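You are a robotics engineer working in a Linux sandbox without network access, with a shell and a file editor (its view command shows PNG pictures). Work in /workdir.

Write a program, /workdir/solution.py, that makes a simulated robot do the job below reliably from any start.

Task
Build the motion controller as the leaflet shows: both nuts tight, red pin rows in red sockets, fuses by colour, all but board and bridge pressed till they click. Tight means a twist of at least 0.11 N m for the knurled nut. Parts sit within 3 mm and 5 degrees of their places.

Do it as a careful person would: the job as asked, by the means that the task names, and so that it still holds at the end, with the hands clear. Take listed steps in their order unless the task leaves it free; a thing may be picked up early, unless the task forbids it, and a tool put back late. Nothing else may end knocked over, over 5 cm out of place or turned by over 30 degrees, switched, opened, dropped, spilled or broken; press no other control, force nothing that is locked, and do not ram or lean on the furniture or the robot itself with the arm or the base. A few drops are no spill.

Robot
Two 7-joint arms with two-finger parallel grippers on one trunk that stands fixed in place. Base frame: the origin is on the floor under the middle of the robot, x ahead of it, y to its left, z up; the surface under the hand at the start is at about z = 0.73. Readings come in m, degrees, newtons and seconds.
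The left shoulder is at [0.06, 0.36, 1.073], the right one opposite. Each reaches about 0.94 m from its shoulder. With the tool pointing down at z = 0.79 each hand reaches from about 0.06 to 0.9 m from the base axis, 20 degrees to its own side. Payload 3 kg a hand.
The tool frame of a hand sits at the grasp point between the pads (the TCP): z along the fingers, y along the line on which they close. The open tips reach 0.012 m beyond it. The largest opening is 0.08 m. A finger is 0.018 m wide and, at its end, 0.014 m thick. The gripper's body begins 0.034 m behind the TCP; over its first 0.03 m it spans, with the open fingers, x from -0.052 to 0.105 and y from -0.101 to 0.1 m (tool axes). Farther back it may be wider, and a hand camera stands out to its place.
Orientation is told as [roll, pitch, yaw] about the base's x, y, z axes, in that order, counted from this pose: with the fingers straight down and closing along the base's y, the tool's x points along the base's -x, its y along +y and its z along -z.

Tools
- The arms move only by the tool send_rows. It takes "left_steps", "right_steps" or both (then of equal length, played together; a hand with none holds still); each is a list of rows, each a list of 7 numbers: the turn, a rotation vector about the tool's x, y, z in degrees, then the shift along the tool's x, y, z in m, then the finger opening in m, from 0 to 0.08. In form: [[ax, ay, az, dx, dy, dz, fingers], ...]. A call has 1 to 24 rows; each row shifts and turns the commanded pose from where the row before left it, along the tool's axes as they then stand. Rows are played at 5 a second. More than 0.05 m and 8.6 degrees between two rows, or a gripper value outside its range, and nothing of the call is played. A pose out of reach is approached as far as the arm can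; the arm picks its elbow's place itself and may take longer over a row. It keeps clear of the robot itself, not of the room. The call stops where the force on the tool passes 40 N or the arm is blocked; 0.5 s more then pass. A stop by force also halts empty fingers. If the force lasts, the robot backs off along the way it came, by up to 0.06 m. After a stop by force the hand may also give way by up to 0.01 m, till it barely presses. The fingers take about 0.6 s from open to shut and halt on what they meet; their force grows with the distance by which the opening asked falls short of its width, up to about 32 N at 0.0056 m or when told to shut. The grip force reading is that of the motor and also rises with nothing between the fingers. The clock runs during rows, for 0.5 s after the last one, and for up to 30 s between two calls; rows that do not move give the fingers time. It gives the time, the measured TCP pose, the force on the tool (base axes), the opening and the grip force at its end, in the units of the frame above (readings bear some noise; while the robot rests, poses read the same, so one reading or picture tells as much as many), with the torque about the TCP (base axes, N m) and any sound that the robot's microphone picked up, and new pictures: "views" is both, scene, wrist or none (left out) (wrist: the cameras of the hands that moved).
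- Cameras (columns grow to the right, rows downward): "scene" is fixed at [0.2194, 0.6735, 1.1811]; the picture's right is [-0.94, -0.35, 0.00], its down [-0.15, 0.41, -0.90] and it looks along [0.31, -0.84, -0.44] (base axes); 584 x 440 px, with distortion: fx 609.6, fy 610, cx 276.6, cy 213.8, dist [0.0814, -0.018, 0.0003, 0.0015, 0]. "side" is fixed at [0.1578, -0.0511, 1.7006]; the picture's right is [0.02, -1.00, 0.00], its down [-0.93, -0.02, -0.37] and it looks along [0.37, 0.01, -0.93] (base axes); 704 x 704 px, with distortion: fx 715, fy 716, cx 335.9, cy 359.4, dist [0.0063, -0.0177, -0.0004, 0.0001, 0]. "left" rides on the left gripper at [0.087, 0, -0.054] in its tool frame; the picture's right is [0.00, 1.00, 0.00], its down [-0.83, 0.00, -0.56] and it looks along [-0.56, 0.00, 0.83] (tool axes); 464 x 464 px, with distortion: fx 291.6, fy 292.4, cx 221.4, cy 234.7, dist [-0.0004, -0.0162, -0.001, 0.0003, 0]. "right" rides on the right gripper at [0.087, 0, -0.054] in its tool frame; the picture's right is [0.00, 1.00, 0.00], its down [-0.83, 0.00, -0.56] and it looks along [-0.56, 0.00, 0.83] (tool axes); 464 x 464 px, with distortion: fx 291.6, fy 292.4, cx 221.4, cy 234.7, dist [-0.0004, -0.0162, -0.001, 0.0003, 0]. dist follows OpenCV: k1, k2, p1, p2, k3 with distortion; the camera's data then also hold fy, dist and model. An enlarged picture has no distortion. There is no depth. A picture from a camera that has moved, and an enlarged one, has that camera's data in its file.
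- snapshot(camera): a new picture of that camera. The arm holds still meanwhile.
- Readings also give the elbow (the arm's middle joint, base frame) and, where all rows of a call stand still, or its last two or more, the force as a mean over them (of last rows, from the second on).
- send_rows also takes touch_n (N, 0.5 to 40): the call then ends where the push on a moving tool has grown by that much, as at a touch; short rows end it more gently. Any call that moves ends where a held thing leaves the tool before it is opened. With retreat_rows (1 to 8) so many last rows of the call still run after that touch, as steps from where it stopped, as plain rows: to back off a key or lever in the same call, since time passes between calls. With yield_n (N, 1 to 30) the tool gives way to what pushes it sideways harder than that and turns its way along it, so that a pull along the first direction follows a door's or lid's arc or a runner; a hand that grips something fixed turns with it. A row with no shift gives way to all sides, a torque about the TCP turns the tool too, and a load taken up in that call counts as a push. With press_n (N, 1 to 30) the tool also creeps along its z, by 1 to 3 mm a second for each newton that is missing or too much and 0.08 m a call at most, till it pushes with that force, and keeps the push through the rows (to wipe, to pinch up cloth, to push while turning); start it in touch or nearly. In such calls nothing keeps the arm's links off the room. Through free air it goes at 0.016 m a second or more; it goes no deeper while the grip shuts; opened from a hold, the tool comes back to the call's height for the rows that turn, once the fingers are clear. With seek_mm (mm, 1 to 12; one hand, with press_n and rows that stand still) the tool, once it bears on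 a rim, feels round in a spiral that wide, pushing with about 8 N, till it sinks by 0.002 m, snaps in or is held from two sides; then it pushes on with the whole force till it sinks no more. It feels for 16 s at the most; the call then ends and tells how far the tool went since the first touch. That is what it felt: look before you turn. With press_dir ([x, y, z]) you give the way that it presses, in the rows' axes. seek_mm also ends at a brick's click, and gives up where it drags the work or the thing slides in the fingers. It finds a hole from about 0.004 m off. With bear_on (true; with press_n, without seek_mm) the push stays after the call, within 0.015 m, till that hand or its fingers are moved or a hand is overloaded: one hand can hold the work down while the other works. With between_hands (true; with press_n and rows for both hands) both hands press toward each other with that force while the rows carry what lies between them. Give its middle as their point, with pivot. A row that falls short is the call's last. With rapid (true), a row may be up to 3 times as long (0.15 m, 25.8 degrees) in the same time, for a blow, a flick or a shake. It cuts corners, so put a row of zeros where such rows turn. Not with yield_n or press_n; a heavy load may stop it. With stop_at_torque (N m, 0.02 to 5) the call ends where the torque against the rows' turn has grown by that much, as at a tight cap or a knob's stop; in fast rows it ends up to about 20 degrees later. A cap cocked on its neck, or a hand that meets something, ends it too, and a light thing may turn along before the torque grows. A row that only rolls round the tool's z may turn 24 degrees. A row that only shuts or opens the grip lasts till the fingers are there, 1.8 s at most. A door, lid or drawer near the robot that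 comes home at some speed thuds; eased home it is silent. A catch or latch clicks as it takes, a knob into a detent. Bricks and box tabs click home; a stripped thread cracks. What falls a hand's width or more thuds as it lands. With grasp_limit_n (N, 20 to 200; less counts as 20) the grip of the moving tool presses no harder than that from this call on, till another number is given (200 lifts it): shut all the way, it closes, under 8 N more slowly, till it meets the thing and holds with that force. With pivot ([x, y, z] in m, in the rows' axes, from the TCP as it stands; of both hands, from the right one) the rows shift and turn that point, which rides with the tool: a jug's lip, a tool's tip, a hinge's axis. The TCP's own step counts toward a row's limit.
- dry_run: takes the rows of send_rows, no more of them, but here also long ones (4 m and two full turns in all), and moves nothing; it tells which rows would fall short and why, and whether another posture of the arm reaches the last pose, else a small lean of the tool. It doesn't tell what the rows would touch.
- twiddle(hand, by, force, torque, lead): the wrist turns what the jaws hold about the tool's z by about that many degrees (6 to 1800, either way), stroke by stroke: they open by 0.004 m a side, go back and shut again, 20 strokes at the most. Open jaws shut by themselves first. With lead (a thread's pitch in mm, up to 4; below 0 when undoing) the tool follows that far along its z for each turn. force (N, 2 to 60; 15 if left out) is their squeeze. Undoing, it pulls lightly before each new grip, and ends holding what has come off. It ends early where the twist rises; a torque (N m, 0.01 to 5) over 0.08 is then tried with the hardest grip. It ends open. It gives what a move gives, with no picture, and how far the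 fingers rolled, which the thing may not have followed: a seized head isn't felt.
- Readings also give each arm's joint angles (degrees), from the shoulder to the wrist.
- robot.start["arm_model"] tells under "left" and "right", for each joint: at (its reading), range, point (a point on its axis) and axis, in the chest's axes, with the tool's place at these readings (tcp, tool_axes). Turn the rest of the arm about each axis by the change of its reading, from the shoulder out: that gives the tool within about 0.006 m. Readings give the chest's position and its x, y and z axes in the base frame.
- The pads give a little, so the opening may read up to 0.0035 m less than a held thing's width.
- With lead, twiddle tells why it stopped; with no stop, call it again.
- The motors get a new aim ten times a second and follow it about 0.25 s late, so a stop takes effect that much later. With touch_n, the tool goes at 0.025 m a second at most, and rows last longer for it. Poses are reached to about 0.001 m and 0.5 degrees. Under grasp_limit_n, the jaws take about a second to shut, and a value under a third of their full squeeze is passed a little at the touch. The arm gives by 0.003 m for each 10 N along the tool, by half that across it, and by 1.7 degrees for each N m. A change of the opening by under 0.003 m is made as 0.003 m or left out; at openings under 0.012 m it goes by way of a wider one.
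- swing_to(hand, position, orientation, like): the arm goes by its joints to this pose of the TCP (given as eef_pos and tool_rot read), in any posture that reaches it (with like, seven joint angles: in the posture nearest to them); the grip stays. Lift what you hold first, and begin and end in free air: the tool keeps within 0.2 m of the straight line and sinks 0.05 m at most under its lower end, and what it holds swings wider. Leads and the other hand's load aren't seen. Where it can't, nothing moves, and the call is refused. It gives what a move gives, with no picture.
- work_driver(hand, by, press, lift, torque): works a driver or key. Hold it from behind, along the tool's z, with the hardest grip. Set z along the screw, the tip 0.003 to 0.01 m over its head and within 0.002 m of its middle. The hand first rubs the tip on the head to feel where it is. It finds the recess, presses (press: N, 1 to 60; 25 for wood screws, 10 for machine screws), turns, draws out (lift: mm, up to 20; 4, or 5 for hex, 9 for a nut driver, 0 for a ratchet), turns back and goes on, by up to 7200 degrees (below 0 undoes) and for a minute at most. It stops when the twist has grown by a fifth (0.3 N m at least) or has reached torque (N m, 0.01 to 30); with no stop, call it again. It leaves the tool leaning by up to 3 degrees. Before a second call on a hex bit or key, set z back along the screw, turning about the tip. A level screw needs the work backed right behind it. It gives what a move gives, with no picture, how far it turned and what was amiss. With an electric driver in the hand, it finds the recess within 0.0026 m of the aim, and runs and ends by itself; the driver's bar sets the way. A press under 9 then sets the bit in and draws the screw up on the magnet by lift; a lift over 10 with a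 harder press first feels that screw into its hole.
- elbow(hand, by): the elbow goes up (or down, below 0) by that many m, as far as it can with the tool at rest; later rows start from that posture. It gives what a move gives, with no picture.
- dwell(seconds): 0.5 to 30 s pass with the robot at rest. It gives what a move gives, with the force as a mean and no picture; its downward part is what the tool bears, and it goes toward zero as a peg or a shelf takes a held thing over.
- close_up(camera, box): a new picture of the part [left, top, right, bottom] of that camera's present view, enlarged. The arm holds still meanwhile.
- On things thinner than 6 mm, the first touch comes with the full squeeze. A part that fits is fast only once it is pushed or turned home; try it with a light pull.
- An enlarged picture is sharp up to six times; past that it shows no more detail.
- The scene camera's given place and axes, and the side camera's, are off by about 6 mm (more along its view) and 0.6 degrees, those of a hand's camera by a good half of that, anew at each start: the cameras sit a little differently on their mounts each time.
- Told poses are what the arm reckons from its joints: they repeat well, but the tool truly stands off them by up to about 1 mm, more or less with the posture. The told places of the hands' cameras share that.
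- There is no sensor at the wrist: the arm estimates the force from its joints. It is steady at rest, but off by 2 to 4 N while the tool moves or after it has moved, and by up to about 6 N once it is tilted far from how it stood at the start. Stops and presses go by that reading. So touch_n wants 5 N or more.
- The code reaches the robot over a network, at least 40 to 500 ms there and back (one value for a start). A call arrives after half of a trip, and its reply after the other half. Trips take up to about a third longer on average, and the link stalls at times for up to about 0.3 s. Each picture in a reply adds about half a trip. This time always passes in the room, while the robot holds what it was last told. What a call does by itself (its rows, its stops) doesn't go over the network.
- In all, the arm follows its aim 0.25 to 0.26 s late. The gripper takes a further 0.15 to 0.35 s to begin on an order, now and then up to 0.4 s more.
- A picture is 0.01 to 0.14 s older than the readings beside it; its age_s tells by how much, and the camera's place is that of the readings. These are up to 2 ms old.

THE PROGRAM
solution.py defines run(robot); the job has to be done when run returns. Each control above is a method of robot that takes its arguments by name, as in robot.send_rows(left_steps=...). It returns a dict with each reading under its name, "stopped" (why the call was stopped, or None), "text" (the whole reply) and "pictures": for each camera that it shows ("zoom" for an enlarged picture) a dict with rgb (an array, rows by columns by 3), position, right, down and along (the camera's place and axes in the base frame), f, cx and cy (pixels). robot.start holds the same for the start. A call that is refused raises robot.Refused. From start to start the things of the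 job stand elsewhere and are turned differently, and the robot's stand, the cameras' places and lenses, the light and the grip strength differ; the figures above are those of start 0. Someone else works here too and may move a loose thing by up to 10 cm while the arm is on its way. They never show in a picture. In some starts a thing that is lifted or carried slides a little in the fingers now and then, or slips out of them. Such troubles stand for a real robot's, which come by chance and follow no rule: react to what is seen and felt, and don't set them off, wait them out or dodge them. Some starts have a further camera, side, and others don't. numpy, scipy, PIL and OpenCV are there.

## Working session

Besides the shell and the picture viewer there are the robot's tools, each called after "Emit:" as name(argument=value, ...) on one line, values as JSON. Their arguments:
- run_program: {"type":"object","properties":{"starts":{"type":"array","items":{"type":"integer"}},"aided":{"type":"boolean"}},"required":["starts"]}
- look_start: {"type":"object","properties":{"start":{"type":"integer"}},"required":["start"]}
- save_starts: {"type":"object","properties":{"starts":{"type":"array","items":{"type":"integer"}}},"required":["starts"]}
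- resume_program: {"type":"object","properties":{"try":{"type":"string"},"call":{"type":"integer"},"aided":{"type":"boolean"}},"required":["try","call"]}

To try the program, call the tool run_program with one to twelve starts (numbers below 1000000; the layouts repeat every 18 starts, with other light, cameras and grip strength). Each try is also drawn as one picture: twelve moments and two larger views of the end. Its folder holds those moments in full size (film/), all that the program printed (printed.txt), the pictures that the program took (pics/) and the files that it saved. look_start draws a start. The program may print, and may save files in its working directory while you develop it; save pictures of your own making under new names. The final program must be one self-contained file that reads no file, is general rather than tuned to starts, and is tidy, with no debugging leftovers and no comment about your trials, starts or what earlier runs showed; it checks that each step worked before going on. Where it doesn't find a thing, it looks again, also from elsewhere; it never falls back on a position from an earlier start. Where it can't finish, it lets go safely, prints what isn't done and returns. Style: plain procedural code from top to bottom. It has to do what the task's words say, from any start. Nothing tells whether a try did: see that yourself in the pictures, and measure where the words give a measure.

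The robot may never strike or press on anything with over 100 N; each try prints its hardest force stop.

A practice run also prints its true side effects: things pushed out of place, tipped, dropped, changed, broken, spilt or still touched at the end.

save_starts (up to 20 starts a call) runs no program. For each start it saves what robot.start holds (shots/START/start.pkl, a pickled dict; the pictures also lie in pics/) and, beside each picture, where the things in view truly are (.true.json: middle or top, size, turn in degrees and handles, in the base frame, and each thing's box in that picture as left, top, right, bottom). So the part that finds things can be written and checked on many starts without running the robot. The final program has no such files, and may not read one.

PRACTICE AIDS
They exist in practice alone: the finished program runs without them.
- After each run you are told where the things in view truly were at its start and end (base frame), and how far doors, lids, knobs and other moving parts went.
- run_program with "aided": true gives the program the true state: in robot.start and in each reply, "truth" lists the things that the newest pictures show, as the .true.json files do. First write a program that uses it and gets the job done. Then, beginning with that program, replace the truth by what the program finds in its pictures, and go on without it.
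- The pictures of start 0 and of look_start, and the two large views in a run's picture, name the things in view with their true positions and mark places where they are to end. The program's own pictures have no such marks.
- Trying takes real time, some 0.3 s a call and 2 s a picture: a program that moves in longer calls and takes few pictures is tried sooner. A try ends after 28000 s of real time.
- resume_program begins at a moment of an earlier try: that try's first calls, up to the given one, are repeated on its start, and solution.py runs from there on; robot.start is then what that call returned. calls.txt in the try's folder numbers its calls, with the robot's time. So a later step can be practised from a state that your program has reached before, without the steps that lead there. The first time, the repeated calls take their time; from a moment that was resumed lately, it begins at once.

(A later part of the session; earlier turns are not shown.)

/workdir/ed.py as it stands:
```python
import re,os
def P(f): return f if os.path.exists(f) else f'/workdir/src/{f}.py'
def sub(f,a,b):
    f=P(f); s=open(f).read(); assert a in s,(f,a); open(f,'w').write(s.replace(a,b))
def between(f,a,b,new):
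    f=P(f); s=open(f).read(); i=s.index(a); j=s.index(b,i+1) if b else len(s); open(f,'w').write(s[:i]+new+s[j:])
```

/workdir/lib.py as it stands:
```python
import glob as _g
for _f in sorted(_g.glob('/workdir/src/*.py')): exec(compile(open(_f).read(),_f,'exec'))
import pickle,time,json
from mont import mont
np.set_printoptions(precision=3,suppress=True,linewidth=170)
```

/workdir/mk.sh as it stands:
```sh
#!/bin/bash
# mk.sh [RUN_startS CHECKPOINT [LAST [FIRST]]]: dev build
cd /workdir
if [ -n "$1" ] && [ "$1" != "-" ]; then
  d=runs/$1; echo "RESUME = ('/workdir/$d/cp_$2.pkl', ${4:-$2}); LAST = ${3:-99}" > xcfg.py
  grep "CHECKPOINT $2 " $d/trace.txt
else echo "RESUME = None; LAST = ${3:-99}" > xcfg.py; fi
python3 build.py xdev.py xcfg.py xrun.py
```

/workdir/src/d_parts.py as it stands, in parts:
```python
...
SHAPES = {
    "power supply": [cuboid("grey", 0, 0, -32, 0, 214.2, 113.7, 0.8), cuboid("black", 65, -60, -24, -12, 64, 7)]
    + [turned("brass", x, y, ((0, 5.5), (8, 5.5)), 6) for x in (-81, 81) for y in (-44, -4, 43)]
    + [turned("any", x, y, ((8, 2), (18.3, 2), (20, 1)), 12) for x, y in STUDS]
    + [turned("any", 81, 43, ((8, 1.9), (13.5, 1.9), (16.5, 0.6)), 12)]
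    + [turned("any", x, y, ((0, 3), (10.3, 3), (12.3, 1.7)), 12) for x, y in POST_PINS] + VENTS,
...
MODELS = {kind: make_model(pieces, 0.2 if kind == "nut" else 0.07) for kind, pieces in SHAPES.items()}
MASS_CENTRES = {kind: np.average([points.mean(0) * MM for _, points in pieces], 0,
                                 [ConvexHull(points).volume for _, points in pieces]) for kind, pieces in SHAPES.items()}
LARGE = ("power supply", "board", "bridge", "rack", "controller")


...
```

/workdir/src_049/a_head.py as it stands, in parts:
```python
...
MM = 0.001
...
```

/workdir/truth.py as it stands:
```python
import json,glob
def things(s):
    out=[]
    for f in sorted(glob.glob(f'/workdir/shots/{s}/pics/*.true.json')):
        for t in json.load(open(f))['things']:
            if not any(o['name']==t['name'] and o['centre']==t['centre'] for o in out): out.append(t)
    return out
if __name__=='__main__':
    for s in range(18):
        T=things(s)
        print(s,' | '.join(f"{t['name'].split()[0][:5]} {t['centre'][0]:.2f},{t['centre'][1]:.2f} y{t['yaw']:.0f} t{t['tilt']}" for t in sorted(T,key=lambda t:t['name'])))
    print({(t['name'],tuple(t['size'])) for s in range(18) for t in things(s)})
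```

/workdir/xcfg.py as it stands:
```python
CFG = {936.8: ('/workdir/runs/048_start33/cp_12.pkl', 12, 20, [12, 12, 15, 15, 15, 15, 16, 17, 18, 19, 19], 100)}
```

```bash
cd /workdir && cat src/i_measure.py src/j_handle.py
```

```text
# ---------------------------------------------------------------------------------------------
# Measuring parts from near by
# ---------------------------------------------------------------------------------------------

# Scores above which no other way of lying need be tried, a part is surely measured, and it is taken to be
# where it is expected.
CLEAR, SURE, LIKELY = 0.75, 0.42, 0.3


def joined():
    """The power supply and all that is seated on it."""
    return [thing for thing in things if thing["seated"] or thing["kind"] == "power supply"]


def scene_round(thing, hand):
    """What may hide the thing or lie behind it: the fingers and the things near it."""
    centre = centre_of(thing["kind"], thing["pose"])
    own = joined() if thing["kind"] == "controller" else [thing]
    near = [other for other in things if all(other is not one for one in own) and not other["lost"]
            and np.linalg.norm(centre_of(other["kind"], other["pose"]) - centre)
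            < 0.04 + (size_of(other["kind"]) + size_of(thing["kind"])) / 2]
    hands = [one for one in HANDS if one == hand or np.linalg.norm(arms[one]["at"][:3, 3] - centre) < 0.1]
    return [fingers_seen(one) for one in hands] + [(MODELS[other["kind"]], other["pose"]) for other in near]


def spun(kind, place, rotation):
    """The pose after a turn, given in the base frame, about the part's middle."""
    centre = centre_of(kind, place)
    return pose(centre) @ rotation @ pose(-centre) @ place


def nearest_twin(kind, place, expected):
    return min((place @ twin for twin in twins(kind)), key=lambda one: apart(one, expected)[1])


def identify(pictures, thing, hand, candidates, radius, slack, axes=None, normal=(0, 0, 1), tries=2, windows=()):
    """The pose, at or near the first or another candidate, that fits the pictures best: (pose, score, merit)."""
    model, others = MODELS[thing["kind"]], scene_round(thing, hand)
    detail = 130 if thing["kind"] in LARGE else 50
    matches = match_colours(pictures[-1], model, candidates, radius, others, normal, detail) if radius else []
    ranks = np.argsort([-match[0] for match in matches])
    fits = []
    for guess in candidates[:1] + [matches[index][2] for rank, index in enumerate(ranks) if rank < tries or index == 0]:
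        place, edges = fit_pose(pictures, model, guess, slack, others, axes, windows=(*windows, 8, 6, 4, 2.5, 1.5))
        colours = match_colours(pictures[-1], model, [place], 0, others, normal, detail)[0][1]
        expected = apart(place, candidates[0])[1] < 45
        fits.append((place, edges * np.clip(0.75 + colours, 0.45, 1), edges + colours / 2 + 0.04 * expected))
    return max(fits, key=lambda fit: fit[2])


def right_way_round(pictures, thing, hand, place):
    """The pose, or its half turn if the part's colours clearly fit that better."""
    if thing["kind"] in (*SYMMETRY, *LARGE):
        return place
    model, others = MODELS[thing["kind"]], scene_round(thing, hand)
    shares = [[match[1] for match in match_colours(picture, model, [place, place @ HALF_TURN], 0, others, detail=50)]
              for picture in pictures]
    return place @ HALF_TURN if np.diff(np.sum(shares, 0)) > 0.05 else place


def measure_loose(hand, thing, earlier=()):
    """The pose of a part that rests on the table, and the pictures; None if it isn't where it was."""
    kind, place = thing["kind"], thing["pose"]
    reach = 0.003 if earlier else 0.012
    pictures = [*earlier, look_at(hand, outline(kind, place), reach + 0.003)]
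    # An upright part has the same outline after a half turn; only its colours tell which way round it is.
    upright = abs(place[2, 2]) > 0.9
    turns = range(-8, 9, 2) if kind in LARGE else range(-90, 90, 10) if upright else range(-180, 180, 10)
    turns = [0] if earlier or (upright and SYMMETRY.get(kind) == 15) else sorted(turns, key=abs)
    candidates = [spun(kind, place, turn("z", angle)) for angle in turns]
    place, score, _ = identify(pictures, thing, hand, candidates, reach, (3, 3, 0.5, 0.6, 0.6, 6))
    return (right_way_round(pictures, thing, hand, place) if score > LIKELY else None), pictures


def stand_over(point, height, yaw):
    """Takes a free hand to where its camera looks down at the point, leaning if it has to; gives the hand."""
    height = max(height, ceiling(obstacles()) + 0.04 - point[2])
    room = padded(airspace(), 5 * MM)
    turns = itertools.product((0, 40, -40, 80, -80, 120, -120), (0, -15, -30, -45), (0, -15, -30))
    for spin, roll, pitch in sorted(turns, key=lambda angles: np.abs(angles) @ (1, 2, 2)):
        tool = pose(point) @ turn("x", roll) @ turn("y", pitch) @ hand_pose((0, 0, height), yaw + spin)
        tool = tool @ shift(z=min(headroom(tool, tool_lumps(WIDEST), obstacles()) / tool[2, 2], 0))
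        for hand in HANDS if point[1] < 0.05 else HANDS[::-1]:
            around = np.vstack([room, PARKED_ARM[OTHER[hand]]])
            found = not arms[hand]["thing"] and access(hand, tool, WIDEST, around, [tool])
            if found:
                park(OTHER[hand])
                swing(hand, tool, found[1], WIDEST)
                return hand
    raise Trouble("no hand can look at that place")


def explained(picture, thing):
    """The picture with all that the other things account for counted as background, like the table."""
    cells = np.indices((picture["size"] // 2,) * 2).T
    scene = [(MODELS[other["kind"]], other["pose"]) for other in things if other is not thing and not other["lost"]]
    met = np.maximum(cast(picture, cells.reshape(-1, 2) * 2 + 0.5, scene)[3], 0).reshape(cells.shape[:2])
    met = cv2.resize(np.uint8(met), picture["open"].shape, interpolation=cv2.INTER_NEAREST)
    shares = dict(zip(COLOURS, picture["shares"]))
    # The blue fuse has more green in it than the board.
    shares["navy"] = shares["navy"] * (picture["smooth"][..., 1] < 1.27 * picture["smooth"][..., 0])
    shares["any"] = np.max([shares[colour] for colour in ("grey", "black", "navy")], 0)
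    margin = np.ones((1 + 2 * int(1 + MM * picture["f"] / (picture["pose"][2, 3] - state["table"])),) * 2, np.uint8)
    background = np.max([cv2.dilate(np.uint8(met == index), margin) * shares[COLOURS[index]]
                         for index in np.unique(met)], 0)
    return dict(picture, shares=np.concatenate([background[None], picture["shares"][1:]]))


def strays(kind, pictures, low, high, step):
    """Points between two corners at which two pictures show this kind's colour, the likeliest first."""
    points = np.stack(np.meshgrid(*map(np.arange, low, high, [step] * 3), indexing="ij"), -1)
    colour = COLOURS.index(KINDS[kind][1])
    votes = [values_at(picture, evidence(picture, colour, *np.array([(0, 0), picture["open"].shape])), points)
             for picture in pictures]
    score = ndimage.gaussian_filter(np.maximum(np.sort(votes, 0)[-2], 0), size_of(kind) / 7 / step, mode="constant")
    peaks = (score == ndimage.maximum_filter(score, int(size_of(kind) / step))) & (score > 0.08)
    return list(points[peaks][np.argsort(-score[peaks])])


def attitudes(kind):
    """Turns, evenly spread, in which a part may come to lie on other things."""
    tilts, step = ((0, 12), 8) if kind in LARGE else (np.arange(0, 181, 22.5), 24)
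    return [turn("z", yaw) @ turn("y", tilt) @ turn("z", spin - yaw) for tilt in tilts
            for yaw in np.linspace(0, 360, 1 + int(15 * np.sin(np.radians(tilt))), endpoint=False)
            for spin in range(0, SYMMETRY.get(kind, 360), step)]


def crossing(kind, pictures, places):
    """The pose at which a part is seen in each picture as it is at that picture's own pose for it."""
    centres = [centre_of(kind, place) for place in places]
    ways = [unit(centre - picture["pose"][:3, 3]) for centre, picture in zip(centres, pictures)]
    planes = [np.eye(3) - np.outer(way, way) for way in ways]
    point = np.linalg.solve(sum(planes), sum(plane @ centre for plane, centre in zip(planes, centres)))
    return pose(point - centres[0]) @ places[0]


def match_freely(kind, pictures, centre):
    """The poses near the centre, in any attitude, whose colours fit the pictures best."""
    model, size = MODELS[kind], size_of(kind)
    candidates = [pose(centre) @ attitude @ pose(-middle_of(model)) for attitude in attitudes(kind)]
    for radius, angle in ((size / 4, 12), (size / 12, 8), (size / 16, 5), (size / 16, 3), (size / 16, 0)):
        views = [match_colours(picture, model, candidates, radius, normal=picture["pose"][:3, 2], detail=44)
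                 for picture in pictures]
        best = []
        for matches in sorted(zip(*views), key=lambda matches: -sum(match[0] for match in matches)):
            if len(best) < 10 and all(apart(nearest_twin(kind, matches[0][2], one), one)[1] > 20 for one in best):
                best.append(crossing(kind, pictures, [match[2] for match in matches]))
        angle /= 2 if kind in LARGE else 1
        candidates = best + [spun(kind, place, turn(axis, way * angle))
                             for place in best for axis in "xyz" for way in (-1, 1)]
    return best


def turned_over(kind, place):
    """Poses that fill about the same room, with the part the other way up."""
    middle = middle_of(MODELS[kind])
    return [place @ pose(middle + (0, 0, height * MM)) @ turn(axis, 180) @ pose(-middle)
            for axis in "xy" for height in (-4, 0, 4) if kind not in LARGE]


def is_exposed(pictures, thing, hand, place):
    """Whether a good part of the thing would show at this pose, rather than lie behind or in other things."""
    points, others = moved(place, MODELS[thing["kind"]]["corners"]), scene_round(thing, hand)
    shown = [cast(picture, project(picture, points), others)[0] > moved(inverse(picture["pose"]), points)[:, 2] - MM
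             for picture in pictures]
    return np.mean(shown) > 0.45 and points[:, 2].min() > state["table"] - 4 * MM


def grounded(thing, place):
    """The pose set down on the table, where nothing else bears the part: pictures tell heights less well."""
    gap = lowest_point(thing["kind"], place) - state["table"]
    lumps = placed(raised(place, -gap), BULK[thing["kind"]])
    return raised(place, -gap) if gap < 0 or (gap < 4 * MM and clearance(lumps, obstacles(thing)[1:]) > 0) else place


def measure_anew(thing, guess):
    """Looks from two sides at a part that may lie in any way near this pose; says whether it is there."""
    kind, centre = thing["kind"], centre_of(thing["kind"], guess)
    pictures = []
    for yaw in (-35, 35):
        hand = stand_over(centre, 0.2 if kind in LARGE else 0.07, yaw)
        pictures.append(explained(look_at(hand, outline(kind, guess), 0.006 + size_of(kind) / 4), thing))
    groups = [[guess]] + [rest_poses(kind, centre, lying) for lying in WAYS_TO_LIE[kind]]
    if kind in FUSES:
        held = [rack["pose"] @ seat for rack in all_of("rack") for seat in RACK_SEATS]
        groups += [[place] for place in held if np.linalg.norm(place[:3, 3] - centre) < 0.025]
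    before, thing["pose"] = thing["pose"], guess
    fits = [identify(pictures, thing, hand, group, 0.012, (3, 3, 3, 8, 8, 8)) for group in groups]
    if max(fit[1] for fit in fits) < CLEAR:
        reach = 0.01 + size_of(kind) / 2
        for point in strays(kind, pictures, centre - reach, centre + reach, reach / 15)[:1]:
            fits += [identify(pictures, thing, hand, [place], 0, (3, 3, 3, 8, 8, 8), windows=(20, 14, 10))
                     for place in match_freely(kind, pictures, point)]
    fits += [identify(pictures, thing, hand, [place], 0, (3, 3, 3, 8, 8, 8), windows=(20, 14, 10))
             for place in turned_over(kind, max(fits, key=lambda fit: fit[2])[0])]
    fits = [fit for fit in fits if is_exposed(pictures, thing, hand, fit[0])] + [(guess, 0, -1)]
    place, score, _ = max(fits, key=lambda fit: fit[2] + 0.04 * (fit[0][2, :3] @ guess[2, :3]))
    thing["pose"] = grounded(thing, right_way_round(pictures, thing, hand, place)) if score > SURE else before
    return score > SURE


def find_again(thing):
    """Looks for a part that isn't as it was: where it should be, round about, and all over the table."""
    kind, centre = thing["kind"], centre_of(thing["kind"], thing["pose"])
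    thing["lost"] = True
    for offset in (None, (0, 0), (0.03, 0.07)):
        if offset == (0, 0):
            find_controller()
        pictures = tour(offset) if offset else [
            picture for yaw in (-40, 40) for picture in overview(stand_over(centre - (0.05, 0, 0), 0.24, yaw))]
        cover_room(pictures)
        points = strays(kind, [explained(picture, thing) for picture in pictures[::3]],
                        (state["front"] - 0.05, -0.6, state["table"]), (0.95, 0.4, state["table"] + 0.12), 0.004)
        cover_things(pictures, thing)
        guesses = [place for score, place in search(kind, pictures, WAYS_TO_LIE[kind])[:3] if score > 0.2]
        guesses[1:1] = [pose(point - centre) @ thing["pose"] for point in points[:2]]
        for guess in guesses + ([] if offset else [thing["pose"]]):
            if measure_anew(thing, guess):
                thing["lost"] = False
                return
    raise Trouble(f"the {kind} can't be found")


def look_again(thing):
    """Finds out how a part has come to lie."""
    if not measure_anew(thing, thing["pose"]):
        find_again(thing)


def measure_held(hand, across=None):
    """Finds how the part sits in the fingers; says whether it is there.

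    A picture from the side, whose pose is given in the tool's frame, makes this more exact.
    """
    arm = arms[hand]
    thing = arm["thing"]
    picture = look_at(hand, outline(thing["kind"], arm["at"] @ arm["held"]), 0.008)
    tool, axes = arm["at"], arm["at"][:3, :3]
    thing["pose"] = tool @ arm["held"]
    angles = (0, 3, -3) if thing["kind"] in LARGE else (0, 7, -7, 15, -15) + (25, -25, 35, -35, 50, -50) * bool(across)
    candidates = [spun(thing["kind"], thing["pose"], pose(rotation=axes) @ turn("y", angle) @ pose(rotation=axes.T))
                  for angle in angles]
    if across:
        pictures = [picture, dict(across, pose=tool @ across["pose"])]
        fit = identify(pictures, thing, hand, candidates, 0.01, (3, 0.3, 3, 1, 8, 1), axes, axes[:, 1])
    else:
        kept = identify([picture], thing, hand, candidates, 0, (0.3, 0.3, 0.7, 1, 1, 1), axes)
        slid = identify([picture], thing, hand, candidates, 0.007, (0.5, 0.3, 3, 1, 4, 1), axes, axes[:, 0])
        # A fuse that is held by its faces is seen edge on, which tells little.
        doubt = 0.3 if arm["width"] < 6 * MM else 0.1
        fit = slid if slid[2] > kept[2] + doubt or kept[1] <= LIKELY else kept
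    found = fit[1] > (SURE if across else LIKELY)
    if found:
        thing["pose"], arm["held"] = fit[0], inverse(tool) @ fit[0]
    return found


def look_across(hand):
    """The other hand's camera measures the held part from the side, against the fingers that hold it."""
    other, arm = OTHER[hand], arms[hand]
    thing = arm["thing"]
    views = [turn("z", side) @ shift(z=0.012) @ turn("x", 100) @ turn("z", roll) @ shift(z=-0.17) @ inverse(MOUNT)
< truncated lines 263-270 >
...'t meet")
    swing(hand, meeting["place"], meeting["angles"][hand])
    swing(other, meeting["place"] @ view, meeting["angles"][other])
    tool = arm["at"]
    points = np.vstack([outline(thing["kind"], tool @ arm["held"]), moved(tool, (0, 0, -0.012))])
    picture = look_at(other, points, 0.009)
    side = np.sign(moved(inverse(tool), picture["pose"][:3, 3])[1])
    back = shift(y=side * (float(reading(hand, "finger_gap")) / 2 + 14.9 * MM))
    fits = [fit_pose([picture], FINGER_BACK, tool @ back @ shift(x * MM, 0, z * MM), (2, 8, 2, 0.3, 0.3, 0.3),
                     axes=tool[:3, :3], windows=(10, 6, 4, 2.5, 1.5)) for x in range(-6, 7, 2) for z in range(-6, 7, 2)]
    seen, share = max(fits, key=lambda fit: fit[1])
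    found = share > SURE and measure_held(hand, dict(picture, pose=back @ inverse(seen) @ picture["pose"]))
    park(other)
    if not found:
        check_held(hand)


def controller():
    """What has been built so far, as one thing."""
    supply, parts = all_of("power supply")[0], [thing for thing in things if thing["seated"]]
    pieces = SHAPES["power supply"][:-len(VENTS) if parts else None]
    pieces += [(colour, moved(inverse(supply["pose"]) @ thing["pose"], points * MM) / MM) for thing in parts
               for colour, points in SHAPES[thing["kind"]] if points[:, 2].max() > 0]
    if len(pieces) != len(MODELS.get("controller", dict(colour=()))["colour"]):
        MODELS["controller"] = make_model(pieces)
    return dict(kind="controller", pose=supply["pose"])


def move_controller(place):
    change = place @ inverse(all_of("power supply")[0]["pose"])
    for thing in joined():
        thing["pose"] = change @ thing["pose"]


def find_controller():
    """Finds the power supply, with what is on it, and which way round it stands: where it was, or round about."""
    for reach, height, spread in ((0.02, 0.17, 6), (0.11, 0.28, 30), (0.11, 0.24, 90)):
        whole, pictures = controller(), []
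        for aside in (0.05, -0.05):
            hand = stand_over(whole["pose"][:3, 3] + (-0.03, aside, 0), height, 0)
            pictures.append(look_at(hand, outline("controller", whole["pose"]), reach))
            candidates = [whole["pose"]] + [spun("controller", whole["pose"], turn("z", half + angle))
                                            for half in (0, 180) for angle in np.arange(-spread, spread + 1, 2)]
            place, score, _ = identify(pictures, whole, hand, candidates, reach, (3, 3, 1, 0.3, 0.3, 2), tries=4)
            if score > SURE:
                whole["pose"], reach, spread = place, 0.02, 2
        if score > SURE:
            return move_controller(place)
    raise Trouble("the power supply can't be found")


def measure_controller(hand, seat, reach):
    """Measures the controller again, with a closer look at a seat; says whether it is where it was."""
    whole = controller()
    pictures = [look_at(hand, outline("controller", whole["pose"]))]
    if reach < 0.002 and not (arms[hand]["thing"] and arms[hand]["thing"]["kind"] in LARGE):
        pictures.append(look_at(hand, moved(seat, SIGNS * (0.028, 0.028, 0.005))))
    place, score, _ = identify(pictures[::-1], whole, hand, [whole["pose"]], reach, (2, 2, 1, 0.2, 0.2, 0.7))
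    if score > SURE:
        move_controller(place)
    return score > SURE


# ---------------------------------------------------------------------------------------------
# Picking parts up, passing them over and putting them down
# ---------------------------------------------------------------------------------------------

def is_holding(hand, width):
    gap = float(reading(hand, "finger_gap"))
    return max(width - 4.5 * MM, 1.2 * MM) < gap < width + 2 * MM


def check_held(hand, by_sight=True):
    """Makes sure by feel and by sight that the part is in the hand, and measures it there."""
    arm = arms[hand]
    kind = arm["thing"]["kind"]
    if not is_holding(hand, arm["width"]):
        raise Trouble(f"the {kind} has left the hand")
    if by_sight and not measure_held(hand):
        raise Trouble(f"the {kind} is not seen in the hand")


def close_on(hand, thing, place, grip):
    """Shuts the fingers on a part."""
    arm = arms[hand]
    held = inverse(arm["at"]) @ place
    gap = set_fingers(hand, 0)
    width = min(gap + MM, grip["width"]) if grip.get("rough") else grip["width"]
    if not is_holding(hand, width):
        set_fingers(hand, max(opened(grip, PICK_PLAY), gap + SEAT_PLAY))
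        back_off(hand)
        raise Trouble(f"the fingers missed the {thing['kind']}")
    # The pads bring the part to their middle and square it up.
    error = to_vector(held @ grip["pose"]) * (1, 0, 1, 0, 1, 0)
    arm.update(thing=thing, held=from_vector(error) @ inverse(grip["pose"]), width=width)


def let_go(hand, play):
    arm = arms[hand]
    set_fingers(hand, max(opened(arm, play), float(reading(hand, "finger_gap")) + play))
    arm.update(thing=None, held=None)


def back_off(hand, distance=BACK):
    tool = arms[hand]["at"]
    slide(hand, tool @ shift(z=-0.012), tool @ shift(z=-distance), step=0.015)


def is_perched(thing):
    """Whether a loose part lies on another thing."""
    return lowest_point(thing["kind"], thing["pose"]) > state["table"] + 7 * MM


def leave_edge(hand):
    """Takes a small part in from the table's edge before the arm swings with it."""
    arm = arms[hand]
    inward = shift(state["front"] + 0.12 - arm["at"][0, 3]) @ arm["at"]
    if arm["thing"]["kind"] in LARGE or inward[0, 3] < arm["at"][0, 3] + 0.02:
        return
    angles = follow(hand, posture(hand), inward)
    around = np.vstack([airspace(), present_arm(OTHER[hand])])
    if angles is not None and is_clear(hand, angles, around, present_tool(hand), 0.01):
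        slide(hand, inward, step=0.02)
        check_held(hand, by_sight=False)


def pick(thing, way):
    """Takes the part off the table; says False if it lies otherwise than the plan supposed."""
    hand, grip, kind, planned = way["hand"], way["grip"], thing["kind"], thing["pose"]
    state["tried"].append((hand, planned @ grip["pose"]))
    swing(hand, way["start"], way["angles"], opened(grip, PICK_PLAY))
    pictures = ()
    for back in (NEAR, 0.0):
        place, pictures = measure_loose(hand, thing, pictures)
        if place is None:
            slide(hand, way["start"])
            find_again(thing)
            return False
        thing["pose"] = nearest_twin(kind, place, planned)
        tool = thing["pose"] @ grip["pose"]
        if not is_near(thing["pose"], planned, 0.006, 8):
            state["tried"].pop()
            slide(hand, way["start"])
            return False
        if back:
            slide(hand, tool @ shift(z=-back))
    slide(hand, tool, step=0.007, touch_n=8)
    thing["lost"] = True
    close_on(hand, thing, thing["pose"], grip)
    thing["lost"] = False
    # A part that lies among other things may catch on them.
    slide(hand, raised(tool, 0.008), tool @ inverse(planned @ grip["pose"]) @ way["out"], step=0.015,
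          touch_n=12 if grip.get("rough") or is_perched(thing) else None)
    if state["reply"]["stopped"] and arms[hand]["at"][2, 3] < tool[2, 3] + 0.015:
        let_go(hand, SEAT_PLAY)
        back_off(hand)
        thing["lost"] = True
        raise Trouble(f"the {kind} is caught")
    check_held(hand, by_sight=not grip.get("rough"))
    leave_edge(hand)
    return True


def put_down(plan):
    way = plan["drop"]
    hand = way["hand"]
    arm = arms[hand]
    thing = arm["thing"]
    swing(hand, way["out"], follow(hand, way["angles"], way["out"]))
    measure_held(hand)
    tool = plan["release"] @ inverse(arm["held"])
    if not is_near(tool, plan["release"] @ way["grip"]["pose"], 0.006, 10):
        tool = plan["release"] @ way["grip"]["pose"]
    slide(hand, raised(tool, 0.014), step=0.02, touch_n=8)
    slide(hand, raised(tool, -0.002), step=0.002, touch_n=5)
    let_go(hand, PICK_PLAY)
    thing["pose"] = plan["spot"]
    back_off(hand, NEAR)
    slide(hand, tool @ inverse(plan["release"] @ way["grip"]["pose"]) @ way["start"])


def pass_over(giver, taken, meeting):
    """The other hand takes the part out of the giver's fingers."""
    taker, thing = OTHER[giver], arms[giver]["thing"]
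    kind = thing["kind"]
    swing(giver, meeting["place"] @ inverse(arms[giver]["held"]), meeting["angles"][giver])
    check_held(giver)
    given = dict(pose=inverse(arms[giver]["held"]), width=arms[giver]["width"])
    grips = [dict(taken, pose=taken["pose"] @ shift(z=-back * MM)) for back in (0, 1, 2)]
    taken = next((grip for grip in grips if hands_clear(given, grip) > 1.5 * MM), None)
    if taken is None:
        raise Trouble(f"the {kind} sits too deep in the fingers")
    swing(taker, thing["pose"] @ taken["pose"] @ shift(z=-BACK), meeting["angles"][taker], opened(taken, PICK_PLAY))
    pictures = []
    for reach, back in ((0.008, NEAR), (0.003, 0.0)):
        pictures.append(look_at(taker, outline(kind, thing["pose"]), reach + 0.003))
        axes = arms[taker]["at"][:3, :3]
        place, score, _ = identify(pictures, thing, taker, [thing["pose"]], reach, (2, 2, 1.5, 1.5, 1.5, 1.5), axes,
                                   axes[:, 2])
        if score <= LIKELY:
            back_off(taker)
            raise Trouble(f"the {kind} is not seen in the other hand")
        thing["pose"] = place
        slide(taker, place @ taken["pose"] @ shift(z=-back), step=0.015 if back else 0.007, touch_n=None if back else 8)
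    close_on(taker, thing, place, taken)
    let_go(giver, PICK_PLAY)
    back_off(giver)
    if kind in FUSES and is_holding(taker, taken["width"]):
        return look_across(taker)
    park(giver)
    check_held(taker)


def rake(thing, plan):
    """Draws a part over the table with the shut fingers, and looks where it has come to lie."""
    hand = plan["hand"]
    swing(hand, plan["start"], plan["angles"], WIDEST / 2)
    place, _ = measure_loose(hand, thing)
    if place is not None and is_near(nearest_twin(thing["kind"], place, thing["pose"]), thing["pose"], 0.005, 15):
        change = pose(centre_of(thing["kind"], place) - centre_of(thing["kind"], thing["pose"]))
        set_fingers(hand, 0)
        slide(hand, change @ plan["tool"] @ shift(z=-NEAR))
        if not slide(hand, change @ plan["tool"], step=0.005, touch_n=6):
            slide(hand, raised(arms[hand]["at"], MM))
        slide(hand, pose(plan["way"] * RAKE) @ arms[hand]["at"], step=0.005, touch_n=10)
        slide(hand, pose(-plan["way"] * 0.008) @ arms[hand]["at"], raised(arms[hand]["at"], LIFT))
        thing["pose"] = pose(plan["way"] * (RAKE - 0.005)) @ place
    look_again(thing)


def make_way(thing, depth):
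    """Frees a part that can't be gripped: moves the one that hems it in, or draws it out. Says if it found a way."""
    near = neighbours(thing) if depth < 2 else []
    blockers = (other for other in near if ways_to_lift(thing["kind"], thing["pose"], surroundings(thing, other)))
    blocker = next(blockers, None)
    plan = None if blocker else raking_plan(thing)
    if plan:
        rake(thing, plan)
    elif near:
        relocate(blocker or near[0], depth + 1)
    return bool(plan or near)


def relocate(thing, depth=0):
    """Moves a part to where there is a plan for it."""
    kind = thing["kind"]
    for _ in range(5):
        picks = ways_to_lift(kind, thing["pose"], surroundings(thing))
        plan = picks and moving_plan(thing, picks, ways_to_seat(thing, seat_of(last_step(kind))), foreseen(thing))
        if plan and pick(thing, plan["pick"]):
            put_down(plan)
            return look_again(thing)
        if not plan and not make_way(thing, depth):
            break
    thing["lost"] = True
    raise Trouble(f"the {kind} can't be moved")


def make_room():
    """Has a closer look at fuses by the rack, and moves the parts that the growing controller would hem in."""
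    for thing in loose_parts():
        lumps = placed(thing["pose"], BULK[thing["kind"]])
        gaps = {kind: clearance(lumps, placed(all_of(kind)[0]["pose"], BULK[kind]), 0.2)
                for kind in ("rack", "power supply")}
        if thing["kind"] in FUSES and gaps["rack"] < 0.005:
            look_again(thing)
        if gaps["power supply"] < 0.12:
            picks = ways_to_lift(thing["kind"], thing["pose"], foreseen(thing, *loose_parts()))
            if not any(way["cost"] < 6 for way in picks):
                relocate(thing)


def lay_down(hand):
    """Puts the part in the hand on a free spot of the table: flat if it hangs nearly so, else as it hangs."""
    arm = arms[hand]
    thing = arm["thing"]
    picks = [dict(hand=hand, grip=dict(pose=inverse(arm["held"]), width=arm["width"], cost=0), cost=0)]
    hanging = pose(rotation=(FINGERS_DOWN @ arm["held"])[:3, :3])
    flat = ways_to_rest(thing["kind"], hanging)[0]
    plans = ((flat[2, :3] @ hanging[2, :3] > 0.8 and ways_to_lay(thing, picks, flat, most=0.05))
             or ways_to_lay(thing, picks, hanging, most=0.05))
    if not plans:
        raise Trouble(f"there is no room to lay the {thing['kind']} down")
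    put_down(plans[0])


def recover():
    """Lays down what the hands still hold, and finds the parts that are astray."""
    for hand, arm in arms.items():
        thing = arm["thing"]
        if thing is None:
            continue
        if reading(hand, "finger_gap") > 1.2 * MM:
            lay_down(hand)
        else:
            thing["pose"] = resting(thing["kind"], (arm["at"] @ arm["held"])[:2, 3], WAYS_TO_LIE[thing["kind"]][0])
            let_go(hand, PICK_PLAY)
        thing["lost"] = True
    for thing in things:
        if thing["lost"]:
            find_again(thing)


def fetch(step):
    """Gets a part for this step into a hand, in a grip in which it can be seated; gives the way to its seat."""
    kind = STEPS[step][0]
    for thing in loose_parts():
        # A small part that has fallen on another thing is first taken back to the table.
        if thing["kind"] not in LARGE and is_perched(thing):
            relocate(thing)
    for _ in range(8):
        loose = [thing for thing in all_of(kind) if not thing["seated"]]
        endings = ways_to_seat(loose[0], seat_of(step))
        if not endings:
            raise Trouble(f"no hand reaches the seat of the {kind}")
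        for thing in loose:
            plan = best_plan(kind, thing["pose"], endings, surroundings(thing))
            if plan:
                break
        else:
            relocate(loose[0])
            continue
        if pick(thing, plan["pick"]):
            if "meeting" in plan:
                pass_over(plan["pick"]["hand"], plan["taken"], plan["meeting"])
            ending, grip = plan["ending"], plan.get("taken", plan["pick"]["grip"])
            return dict(ending, twin=ending["twin"] @ ending["grip"]["pose"] @ inverse(grip["pose"]))
    raise Trouble(f"the {kind} could not be taken")
```

```bash
cd /workdir && cat src/k_seat.py
```

```text
# ---------------------------------------------------------------------------------------------
# Seating parts
# ---------------------------------------------------------------------------------------------

# How far above its seat a part begins to meet what it is seated on, and how near it comes once it has entered (mm).
ENTRY = {"board": (12, 1.5), "nut": (10.4, 6.5), "driver": (6, 3.2), "block": (8, 3.5), "radio": (6.7, 3.2),
         "post": (12.3, 4.5), "bridge": (10.3, 1.8), "fan": (6, 3.2), **dict.fromkeys(FUSES, (6.8, 3.5))}
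SILENT = ("board", "bridge", "nut")
# How far above its seat a nut takes the thread, and the thread's pitch.
NUT_HEIGHT, PITCH = 4.4 * MM, 0.7 * MM
# The twist (N m) and the angle with which a nut is tried.
TIGHT, TRIAL = 0.13, 30


def height_over(hand, tool):
    return arms[hand]["at"][2, 3] - tool[2, 3]


def has_clicked():
    return "snap" in state["heard"] or "click" in state["heard"]


def push_down(hand, force, **options):
    arm = arms[hand]
    down = (arm["at"][:3, :3].T @ (0, 0, -1)).tolist()
    rows = {hand + "_steps": [[0.0] * 6 + [arm["opening"]]] * 8}
    settle(hand, state["robot"].send_rows(**rows, press_n=force, press_dir=down, **(options or dict(yield_n=2))))


def bring_over(step, way):
    """Brings the part in the hand just above its seat; gives the tool's pose once it is home, or None if in doubt."""
    hand = way["hand"]
    arm = arms[hand]
    kind, before = arm["thing"]["kind"], arm["held"]
    entry = ENTRY[kind][0] * MM
    stages = ((0.006, entry + 0.006), (0.0, entry + 0.002))
    swing(hand, way["start"], way["angles"])
    if kind == "board":
        # The board hides the power supply from a camera right above it.
        stages = ((0.006, way["start"][2, 3] - (seat_of(step) @ inverse(before))[2, 3]),)
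        slide(hand, max((way["start"] @ shift(y=aside) for aside in (0.075, -0.075)),
                        key=lambda tool: clearance(placed(tool, present_tool(hand)), state["room"][1:], 0.3)))
    for reach, height in stages:
        check_held(hand)
        if not is_near(before, arm["held"], 0.002, 5):
            return None
        if not measure_controller(hand, seat_of(step), reach):
            find_controller()
            return None
        home = seat_of(step) @ way["twin"] @ inverse(arm["held"])
        slide(hand, raised(home, height), step=0.015 if reach else 0.003)
    if kind == "board":
        slide(hand, raised(home, entry + 0.002), step=0.007)
    return home


def lower(hand, home, seeking):
    """Lowers the held part till it touches; once it is in the mouth of its seat, presses it with growing force."""
    kind = arms[hand]["thing"]["kind"]
    entry, entered = np.array(ENTRY[kind]) * MM
    state["heard"] = ""
    depth, step = (NUT_HEIGHT - MM, MM) if kind == "nut" else (-2 * MM, 2 * MM)
    slide(hand, raised(home, depth), step=step, touch_n=5)
    if seeking and height_over(hand, home) > entry - MM:
        push_down(hand, 8, seek_mm=2.5)
    for force in (8, 12) if kind in SILENT else (8, 14, 20, 27):
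        if not has_clicked() and (entered if kind in SILENT else -2 * MM) < height_over(hand, home) < entry - MM:
            push_down(hand, force)
    if seeking and kind in SILENT and entered < height_over(hand, home) < entry - MM:
        push_down(hand, 8, seek_mm=2.5)


def enter(step, way):
    """Puts the part in the hand into its seat, measuring again where it meets a rim."""
    hand = way["hand"]
    arm = arms[hand]
    kind = arm["thing"]["kind"]
    park(OTHER[hand])
    for attempt in range(6):
        if attempt and kind not in LARGE:
            look_across(hand)
        grip = dict(pose=inverse(arm["held"]), width=arm["width"], cost=0)
        tool = seat_of(step) @ way["twin"] @ grip["pose"]
        if not is_near(raised(tool, way["start"][2, 3] - tool[2, 3]), way["start"], 0.008, 10):
            way = (way_to_seat(hand, kind, seat_of(step), grip, surroundings())
                   or way_to_seat(hand, kind, seat_of(step), grip, obstacles()))
            if way is None:
                break
        home = bring_over(step, way)
        if home is None:
            continue
        lower(hand, home, seeking=attempt > 0)
        if kind not in SILENT:
            if has_clicked():
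                return
            measure_held(hand)
        height = (arm["at"] @ arm["held"] - seat_of(step))[2, 3]
        if height < ENTRY[kind][1] * MM and is_holding(hand, arm["width"]):
            return
        slide(hand, raised(arm["at"], 0.02))
    raise Trouble(f"the {kind} does not go into its seat")


def press_on_top(hand, thing):
    """Presses a part that has been let go with the tips of the shut fingers, till it clicks."""
    top = moved(thing["pose"], (0, 0, MODELS[thing["kind"]]["high"][:, 2].max()))
    tool = arms[hand]["at"]
    lowest_tip = moved(tool, (np.clip(-50 * tool[2, 0], -6, 6) * MM, 0, 11.5 * MM))
    tool = pose(top - lowest_tip) @ tool
    set_fingers(hand, 0)
    slide(hand, raised(tool, 0.008))
    slide(hand, raised(tool, -0.002), step=0.002, touch_n=5)
    for force in (12, 18, 24, 30):
        if not has_clicked():
            push_down(hand, force)
    slide(hand, raised(tool, 0.025))
    set_fingers(hand, WIDEST / 3)


def height_seen(hand, thing, slack):
    """How far above its seat the camera sees a part that has been let go; None if it isn't seen there."""
    picture = look_at(hand, outline(thing["kind"], thing["pose"]), 0.006)
    candidates = [raised(thing["pose"], height * MM) for height in (0, 1.5, 3, 4.5)]
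    fits = [identify([picture], thing, hand, [place], 0, slack) for place in candidates]
    place, score, _ = max(fits, key=lambda fit: fit[2])
    return place[2, 3] - thing["pose"][2, 3] if score > SURE else None


def stroke(hand, count):
    """Turns the nut between the fingers by that many strokes."""
    opening = arms[hand]["opening"]
    back = [(-ROLL, opening)] * ROLLS
    rows = back + [(0, opening), (0, 0)] + [(ROLL, 0)] * 2 * ROLLS + [(0, 0), (0, opening)] + back
    steps = [[0, 0, roll, 0, 0, 0, gap] for roll, gap in rows] * count
    settle(hand, state["robot"].send_rows(**{hand + "_steps": steps}))
    if state["reply"]["stopped"]:
        set_fingers(hand, opening)


def is_tight(hand):
    """Whether the nut between the fingers holds against more than the twist that counts as tight."""
    opening = arms[hand]["opening"]
    reply = state["robot"].twiddle(hand=hand, by=TRIAL, force=60, torque=TIGHT)
    settle(hand, reply)
    set_fingers(hand, opening)
    return "torque asked for" in (reply["stopped"] or "")


def tighten(hand, thing, step):
    """Runs the nut down its stud, stroke by stroke, till it is seen to be down and felt to be tight."""
    arm = arms[hand]
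    opening = arm["opening"]
    grip = min((raised(top_grips("nut")[0]["pose"] @ side, NUT_HEIGHT) for side in (np.eye(4), HALF_TURN)),
               key=lambda one: apart(seat_of(step) @ one, arm["at"])[1])
    slide(hand, seat_of(step) @ grip)
    # The twist is tried on the side that is away from the drivers' sockets.
    aside = turn("z", -TRIAL if STEPS[step][1][0, 3] < 0 else 0)
    height = NUT_HEIGHT
    for _ in range(16):
        for _ in range(int(min(height / PITCH * 90 / (ROLL * ROLLS) + 1.5, 4))):
            if not is_near(arm["at"], seat_of(step) @ grip, 0.8 * MM, 5):
                slide(hand, seat_of(step) @ grip)
            stroke(hand, 2)
        measure_controller(hand, seat_of(step), 0.004)
        thing["pose"] = seat_of(step)
        height = height_seen(hand, thing, (0.3, 0.3, 3, 0.2, 0.2, 0.1))
        slide(hand, seat_of(step) @ grip @ aside)
        if height is None:
            gap = set_fingers(hand, 0)
            set_fingers(hand, opening)
            if gap < 10 * MM:
                thing["lost"] = True
                raise Trouble("the nut has left its stud")
        height = max(height or 0, 0)
        if height < 1.2 * MM and is_tight(hand):
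            return
    state["undone"].append("the tightening of a nut")


def is_home(hand, thing):
    """Whether a part that has been let go lies on its seat; one that clicks is pressed till it does."""
    if thing["kind"] in LARGE:
        height = height_seen(hand, thing, (0.5, 0.5, 3, 1, 1, 0.5))
        return height is not None and height < 2 * MM
    if not has_clicked():
        press_on_top(hand, thing)
    return has_clicked()


def seat_part(step, way):
    hand = way["hand"]
    arm = arms[hand]
    thing = arm["thing"]
    kind = thing["kind"]
    enter(step, way)
    let_go(hand, SEAT_PLAY)
    thing.update(pose=seat_of(step), lost=False)
    if kind == "nut":
        tighten(hand, thing, step)
    slide(hand, raised(arm["at"], 0.012), raised(arm["at"], 0.03), step=0.015)
    if kind != "nut" and not is_home(hand, thing):
        thing["lost"] = True
        raise Trouble(f"the {kind} is not home in its seat")
    thing["seated"] = True


# ---------------------------------------------------------------------------------------------
# The job
# ---------------------------------------------------------------------------------------------

def carry_out(step):
    seat_part(step, fetch(step))


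def persist(action, *arguments):
    """Tries an action several times, putting things right in between and keeping more or less clear of obstacles.

    A refused call, or a picture that can't be worked out, counts like any other try that did not work.
    """
    for share in (1, 1, 1, 0, 1, 2, 0, 1, 1, 0, 2, 1):
        state["margin"] = share * MARGIN
        try:
            recover()
            return action(*arguments)
        except (Trouble, state["robot"].Refused, ValueError, cv2.error) as trouble:
            reason = str(trouble)
            print(f"That did not work: {reason}.")
    raise Trouble(reason)


def clear_hands():
    """Lays down what the hands still hold and takes them away from the work."""
    for hand in HANDS:
        for action in (lay_down, park) if arms[hand]["thing"] else (park,):
            try:
                action(hand)
            except (Trouble, state["robot"].Refused) as trouble:
                print(f"While clearing the hands: {trouble}.")
            if arms[hand]["thing"]:
                slide(hand, raised(arms[hand]["at"], state["table"] - arms[hand]["at"][2, 3]), touch_n=5)
                let_go(hand, PICK_PLAY)
                back_off(hand)


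def run(robot):
    begin(robot)
    done = 0
    try:
        for action in (survey, find_controller, make_room):
            persist(action)
        for step in range(len(STEPS)):
            persist(carry_out, step)
            done += 1
    except Trouble as trouble:
        print(f"Stopped: {trouble}.")
    clear_hands()
    undone = state["undone"] + [kind for kind, _ in STEPS[done:]]
    print("Not done: " + ", ".join(undone) + "." if undone else "The motion controller is built.")
```

```bash
cd /workdir && export OMP_NUM_THREADS=1 && python3 - <<'E'
from ed import *
sub('d_parts', '''MASS_CENTRES = {kind: np.average([points.mean(0) * MM for _, points in pieces], 0,
                                 [ConvexHull(points).volume for _, points in pieces]) for kind, pieces in SHAPES.items()}
''', '''MASS_CENTRES = {kind: np.average([points.mean(0) * MM for _, points in pieces], 0,
                                 [ConvexHull(points).volume for _, points in pieces])
                for kind, pieces in SHAPES.items()}
''')
E
awk 'length>120' src/*.py | wc -l; cat t7.py | head -60; ./mk.sh; python3 -c "import solution"; cp -r src src_053
```

```text
0
import sys
from lib import *
import truth
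def setup(n):
    d=pickle.load(open(f'v/lay{n}.pkl','rb')); things.clear()
    things.extend(dict(kind=k,pose=p,seated=False,lost=False) for k,p in d['things']); [a.update(thing=None) for a in arms.values()]
    state.update(table=0.73,wall=d['wall'],leaflets=d['leaflets'],room=np.vstack([TABLE,d['wall'],d['leaflets']]),tried=[],front=0,margin=MARGIN)
    state['front']=corners_of(obstacles()[len(state['room']):])[:,0].min()
    rack=all_of('rack')[0]
    for t in truth.things(n):
        if 'fuse' in t['name'] and 'rack' not in t['name']:
            f=min([x for x in things if x['kind'] in FUSES],key=lambda x:np.linalg.norm(x['pose'][:2,3]-t['centre'][:2]))
            if t['centre'][2]>0.743: f['pose']=min([rack['pose']@s for s in RACK_SEATS],key=lambda p:np.linalg.norm(p[:2,3]-t['centre'][:2]))
            elif t['centre'][2]>0.7335: f['pose']=raised(f['pose'],t['centre'][2]-0.7325)
def relocate(thing,depth=0):
    kind=thing['kind']
    for _ in range(4):
        picks=ways_to_lift(kind,thing['pose'],surroundings(thing))
        if picks: break
        near=neighbours(thing) if depth<2 else []
        b=next((o for o in near if ways_to_lift(kind,thing['pose'],surroundings(thing,o))),None)
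        p=None if b else raking_plan(thing)
        if p: thing['pose']=pose(p['way']*0.055)@thing['pose']; LINE.append(f'[RAKE {p["way"].round(1)} {p["tool"][:3,2].round(1)} {p["tool"][2,3]:.3f}]'); continue
        if not near: return 'BLOCKED'
        b=b or near[0]
        s=relocate(b,depth+1); LINE.append(f'[{b["kind"][:3]} {s}]')
    else: return 'BLOCKED'
    m=moving_plan(thing,picks,ways_to_seat(thing,seat_of(last_step(kind))),foreseen(thing))
    if not m: return 'NOMOVE'
    thing['pose']=m['spot']; return 'm'+m['pick']['hand'][0]
LINE=[]
if __name__=='__main__':
  for n in map(int,sys.argv[1:]):
    setup(n); t0=time.process_time(); LINE[:]=[f'{n}:']
    for th in loose_parts():
        if clearance(placed(th['pose'],BULK[th['kind']]),placed(all_of('power supply')[0]['pose'],BULK['power supply'][:1]),0.2)<0.12 and not any(w['cost']<6 for w in ways_to_lift(th['kind'],th['pose'],foreseen(th,*loose_parts()))):
            LINE.append(f'early {th["kind"][:3]} {relocate(th)}')
    for step,(kind,_) in enumerate(STEPS):
        t=time.process_time(); seat=seat_of(step); tag=''
        for _ in range(3):
            loose=[x for x in all_of(kind) if not x['seated']]; E=ways_to_seat(loose[0],seat); p=None
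            for th in loose:
                p=best_plan(kind,th['pose'],E,surroundings(th))
                if p: break
            if p or not E: break
            tag+=relocate(loose[0])
        LINE.append(f"{kind[:3]}:{tag}"+('NOSEAT' if not E else 'NOPLAN' if not p else f"{p['pick']['hand'][0].upper()}{'>' if 'meeting' in p else ''}{p['cost']:.0f}"+('@%.0f,%.0f'%((p['meeting']['place'][0,3]-state['front'])*100,p['meeting']['place'][1,3]*100) if 'meeting' in p else '')+(f"l{p['ending']['grip']['cost']*10:.0f}" if p['ending']['grip']['cost']>1 else ''))+(f'({time.process_time()-t:.0f}s)' if time.process_time()-t>8 else ''))
        th.update(pose=seat,seated=True)
    print(' '.join(LINE),f'{time.process_time()-t0:.0f}s',flush=True)
```

```bash
cd /workdir && export OMP_NUM_THREADS=1 && cat xcfg.py && ls -d src* && (timeout 550 python3 t7.py 0 1 3 5 > /tmp/a.txt 2>&1 & timeout 550 python3 t7.py 4 6 9 13 > /tmp/b.txt 2>&1; wait; cat /tmp/a.txt /tmp/b.txt)
```

```text
RESUME = None; LAST = 99
src
src_023
src_032
src_036
src_037
src_038
src_044
src_047
src_049
src_053
0: boa:R0 nut:R1 nut:R1 dri:R>3@18,10 dri:R>4@18,10 dri:L>4@18,10 dri:L>4@18,10 dri:R>3@18,10 dri:L>3@18,10 red:R>5@18,10 blu:mrL>5@18,10 yel:mrR>5@18,10(9s) blo:L>3@18,10 blo:L>4@18,10 blo:mrL>4@18,10(17s) rad:R4l18 pos:R2l15 pos:R1 bri:R1 fan:R2 91s
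1: boa:R0 nut:R1 nut:mlR1 dri:R>4@20,10 dri:L>3@20,10 dri:R>4@20,10 dri:R>4@20,10 dri:L>3@18,2 dri:L>3@18,2 red:R>5@20,10 blu:mlR>5@20,10(20s) yel:mrL>5@18,2 blo:L>4@20,10 blo:L>8@20,10 blo:mrL>3@20,10 rad:R5l33 pos:R1 pos:R0 bri:R0 fan:R4l15 98s
3: boa:R1 nut:R1 nut:R1 dri:L>3@18,10 dri:L>4@18,10 dri:L>4@18,10 dri:L>4@18,10 dri:L>3@18,10 dri:L>3@18,10 red:mrR>5@18,10 blu:R>5@18,10 yel:R>7@18,10 blo:R>6@18,10 blo:R>6@18,10 blo:mlL>3@18,10 rad:R6l33 pos:R0 pos:R0 bri:L1 fan:R2 51s
5: boa:L1 nut:R2 nut:R1 dri:R>3@25,10 dri:R>3@25,10 dri:L>4@25,10 dri:R>4@25,10 dri:mrR>3@25,10(9s) dri:mlR>3@25,10 red:mrL>5@25,10 blu:R>5@25,10 yel:R>5@25,10 blo:L>4@25,10 blo:mrL>3@25,10 blo:mrL>4@25,10 rad:mrL1 pos:R0 pos:R0 bri:L1 fan:L4l15 77s
4: boa:R1 nut:R1 nut:R2 dri:L>3@27,10 dri:R>3@27,10 dri:L>6@27,10 dri:L>4@27,10 dri:R>3@27,10 dri:R>3@27,10 red:mrL>5@27,10 blu:mrL>5@27,10 yel:mrR>5@27,10 blo:R>5@27,10 blo:L>8@27,10 blo:mrR>3@27,10 rad:R3 pos:R3l15(9s) pos:R2 bri:L1 fan:R2 60s
6: boa:R1 nut:R1 nut:R1 dri:L>5@22,10 dri:L>4@20,2 dri:L>4@22,10 dri:L>4@22,10 dri:L>3@22,10 dri:L>3@22,10 red:R>9@22,10l30 blu:mrL>5@20,2 yel:mrL>5@20,2 blo:R>7@22,10l30 blo:R>8@22,10l30 blo:mrL>3@20,2 rad:R2 pos:R4l30 pos:R2l15 bri:R1 fan:R2 48s
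9: boa:L1 nut:R1 nut:R1 dri:L>3@18,10 dri:L>3@18,10 dri:L>4@18,10 dri:L>4@18,10 dri:L>3@18,10 dri:mrL>3@18,10 red:mrR>5@18,10(10s) blu:mrR>5@18,10(12s) yel:R>5@18,10 blo:mrL>3@18,10 blo:mrR>3@18,10 blo:mlR>3@18,10 rad:R2 pos:R0 pos:R0 bri:R0 fan:R1 88s
13: boa:R0 nut:R1 nut:R1 dri:L>3@18,10 dri:L>3@18,10 dri:L>4@18,10 dri:L>4@18,10 dri:L>4@18,10 dri:L>3@18,10 red:mrL>5@18,10(8s) blu:mrR>5@18,10(28s) yel:R>7@18,10l15 blo:R>5@18,10 blo:mrL>3@18,10 blo:mrL>3@18,10 rad:R1 pos:R0 pos:R0 bri:R1 fan:R1 96s
```

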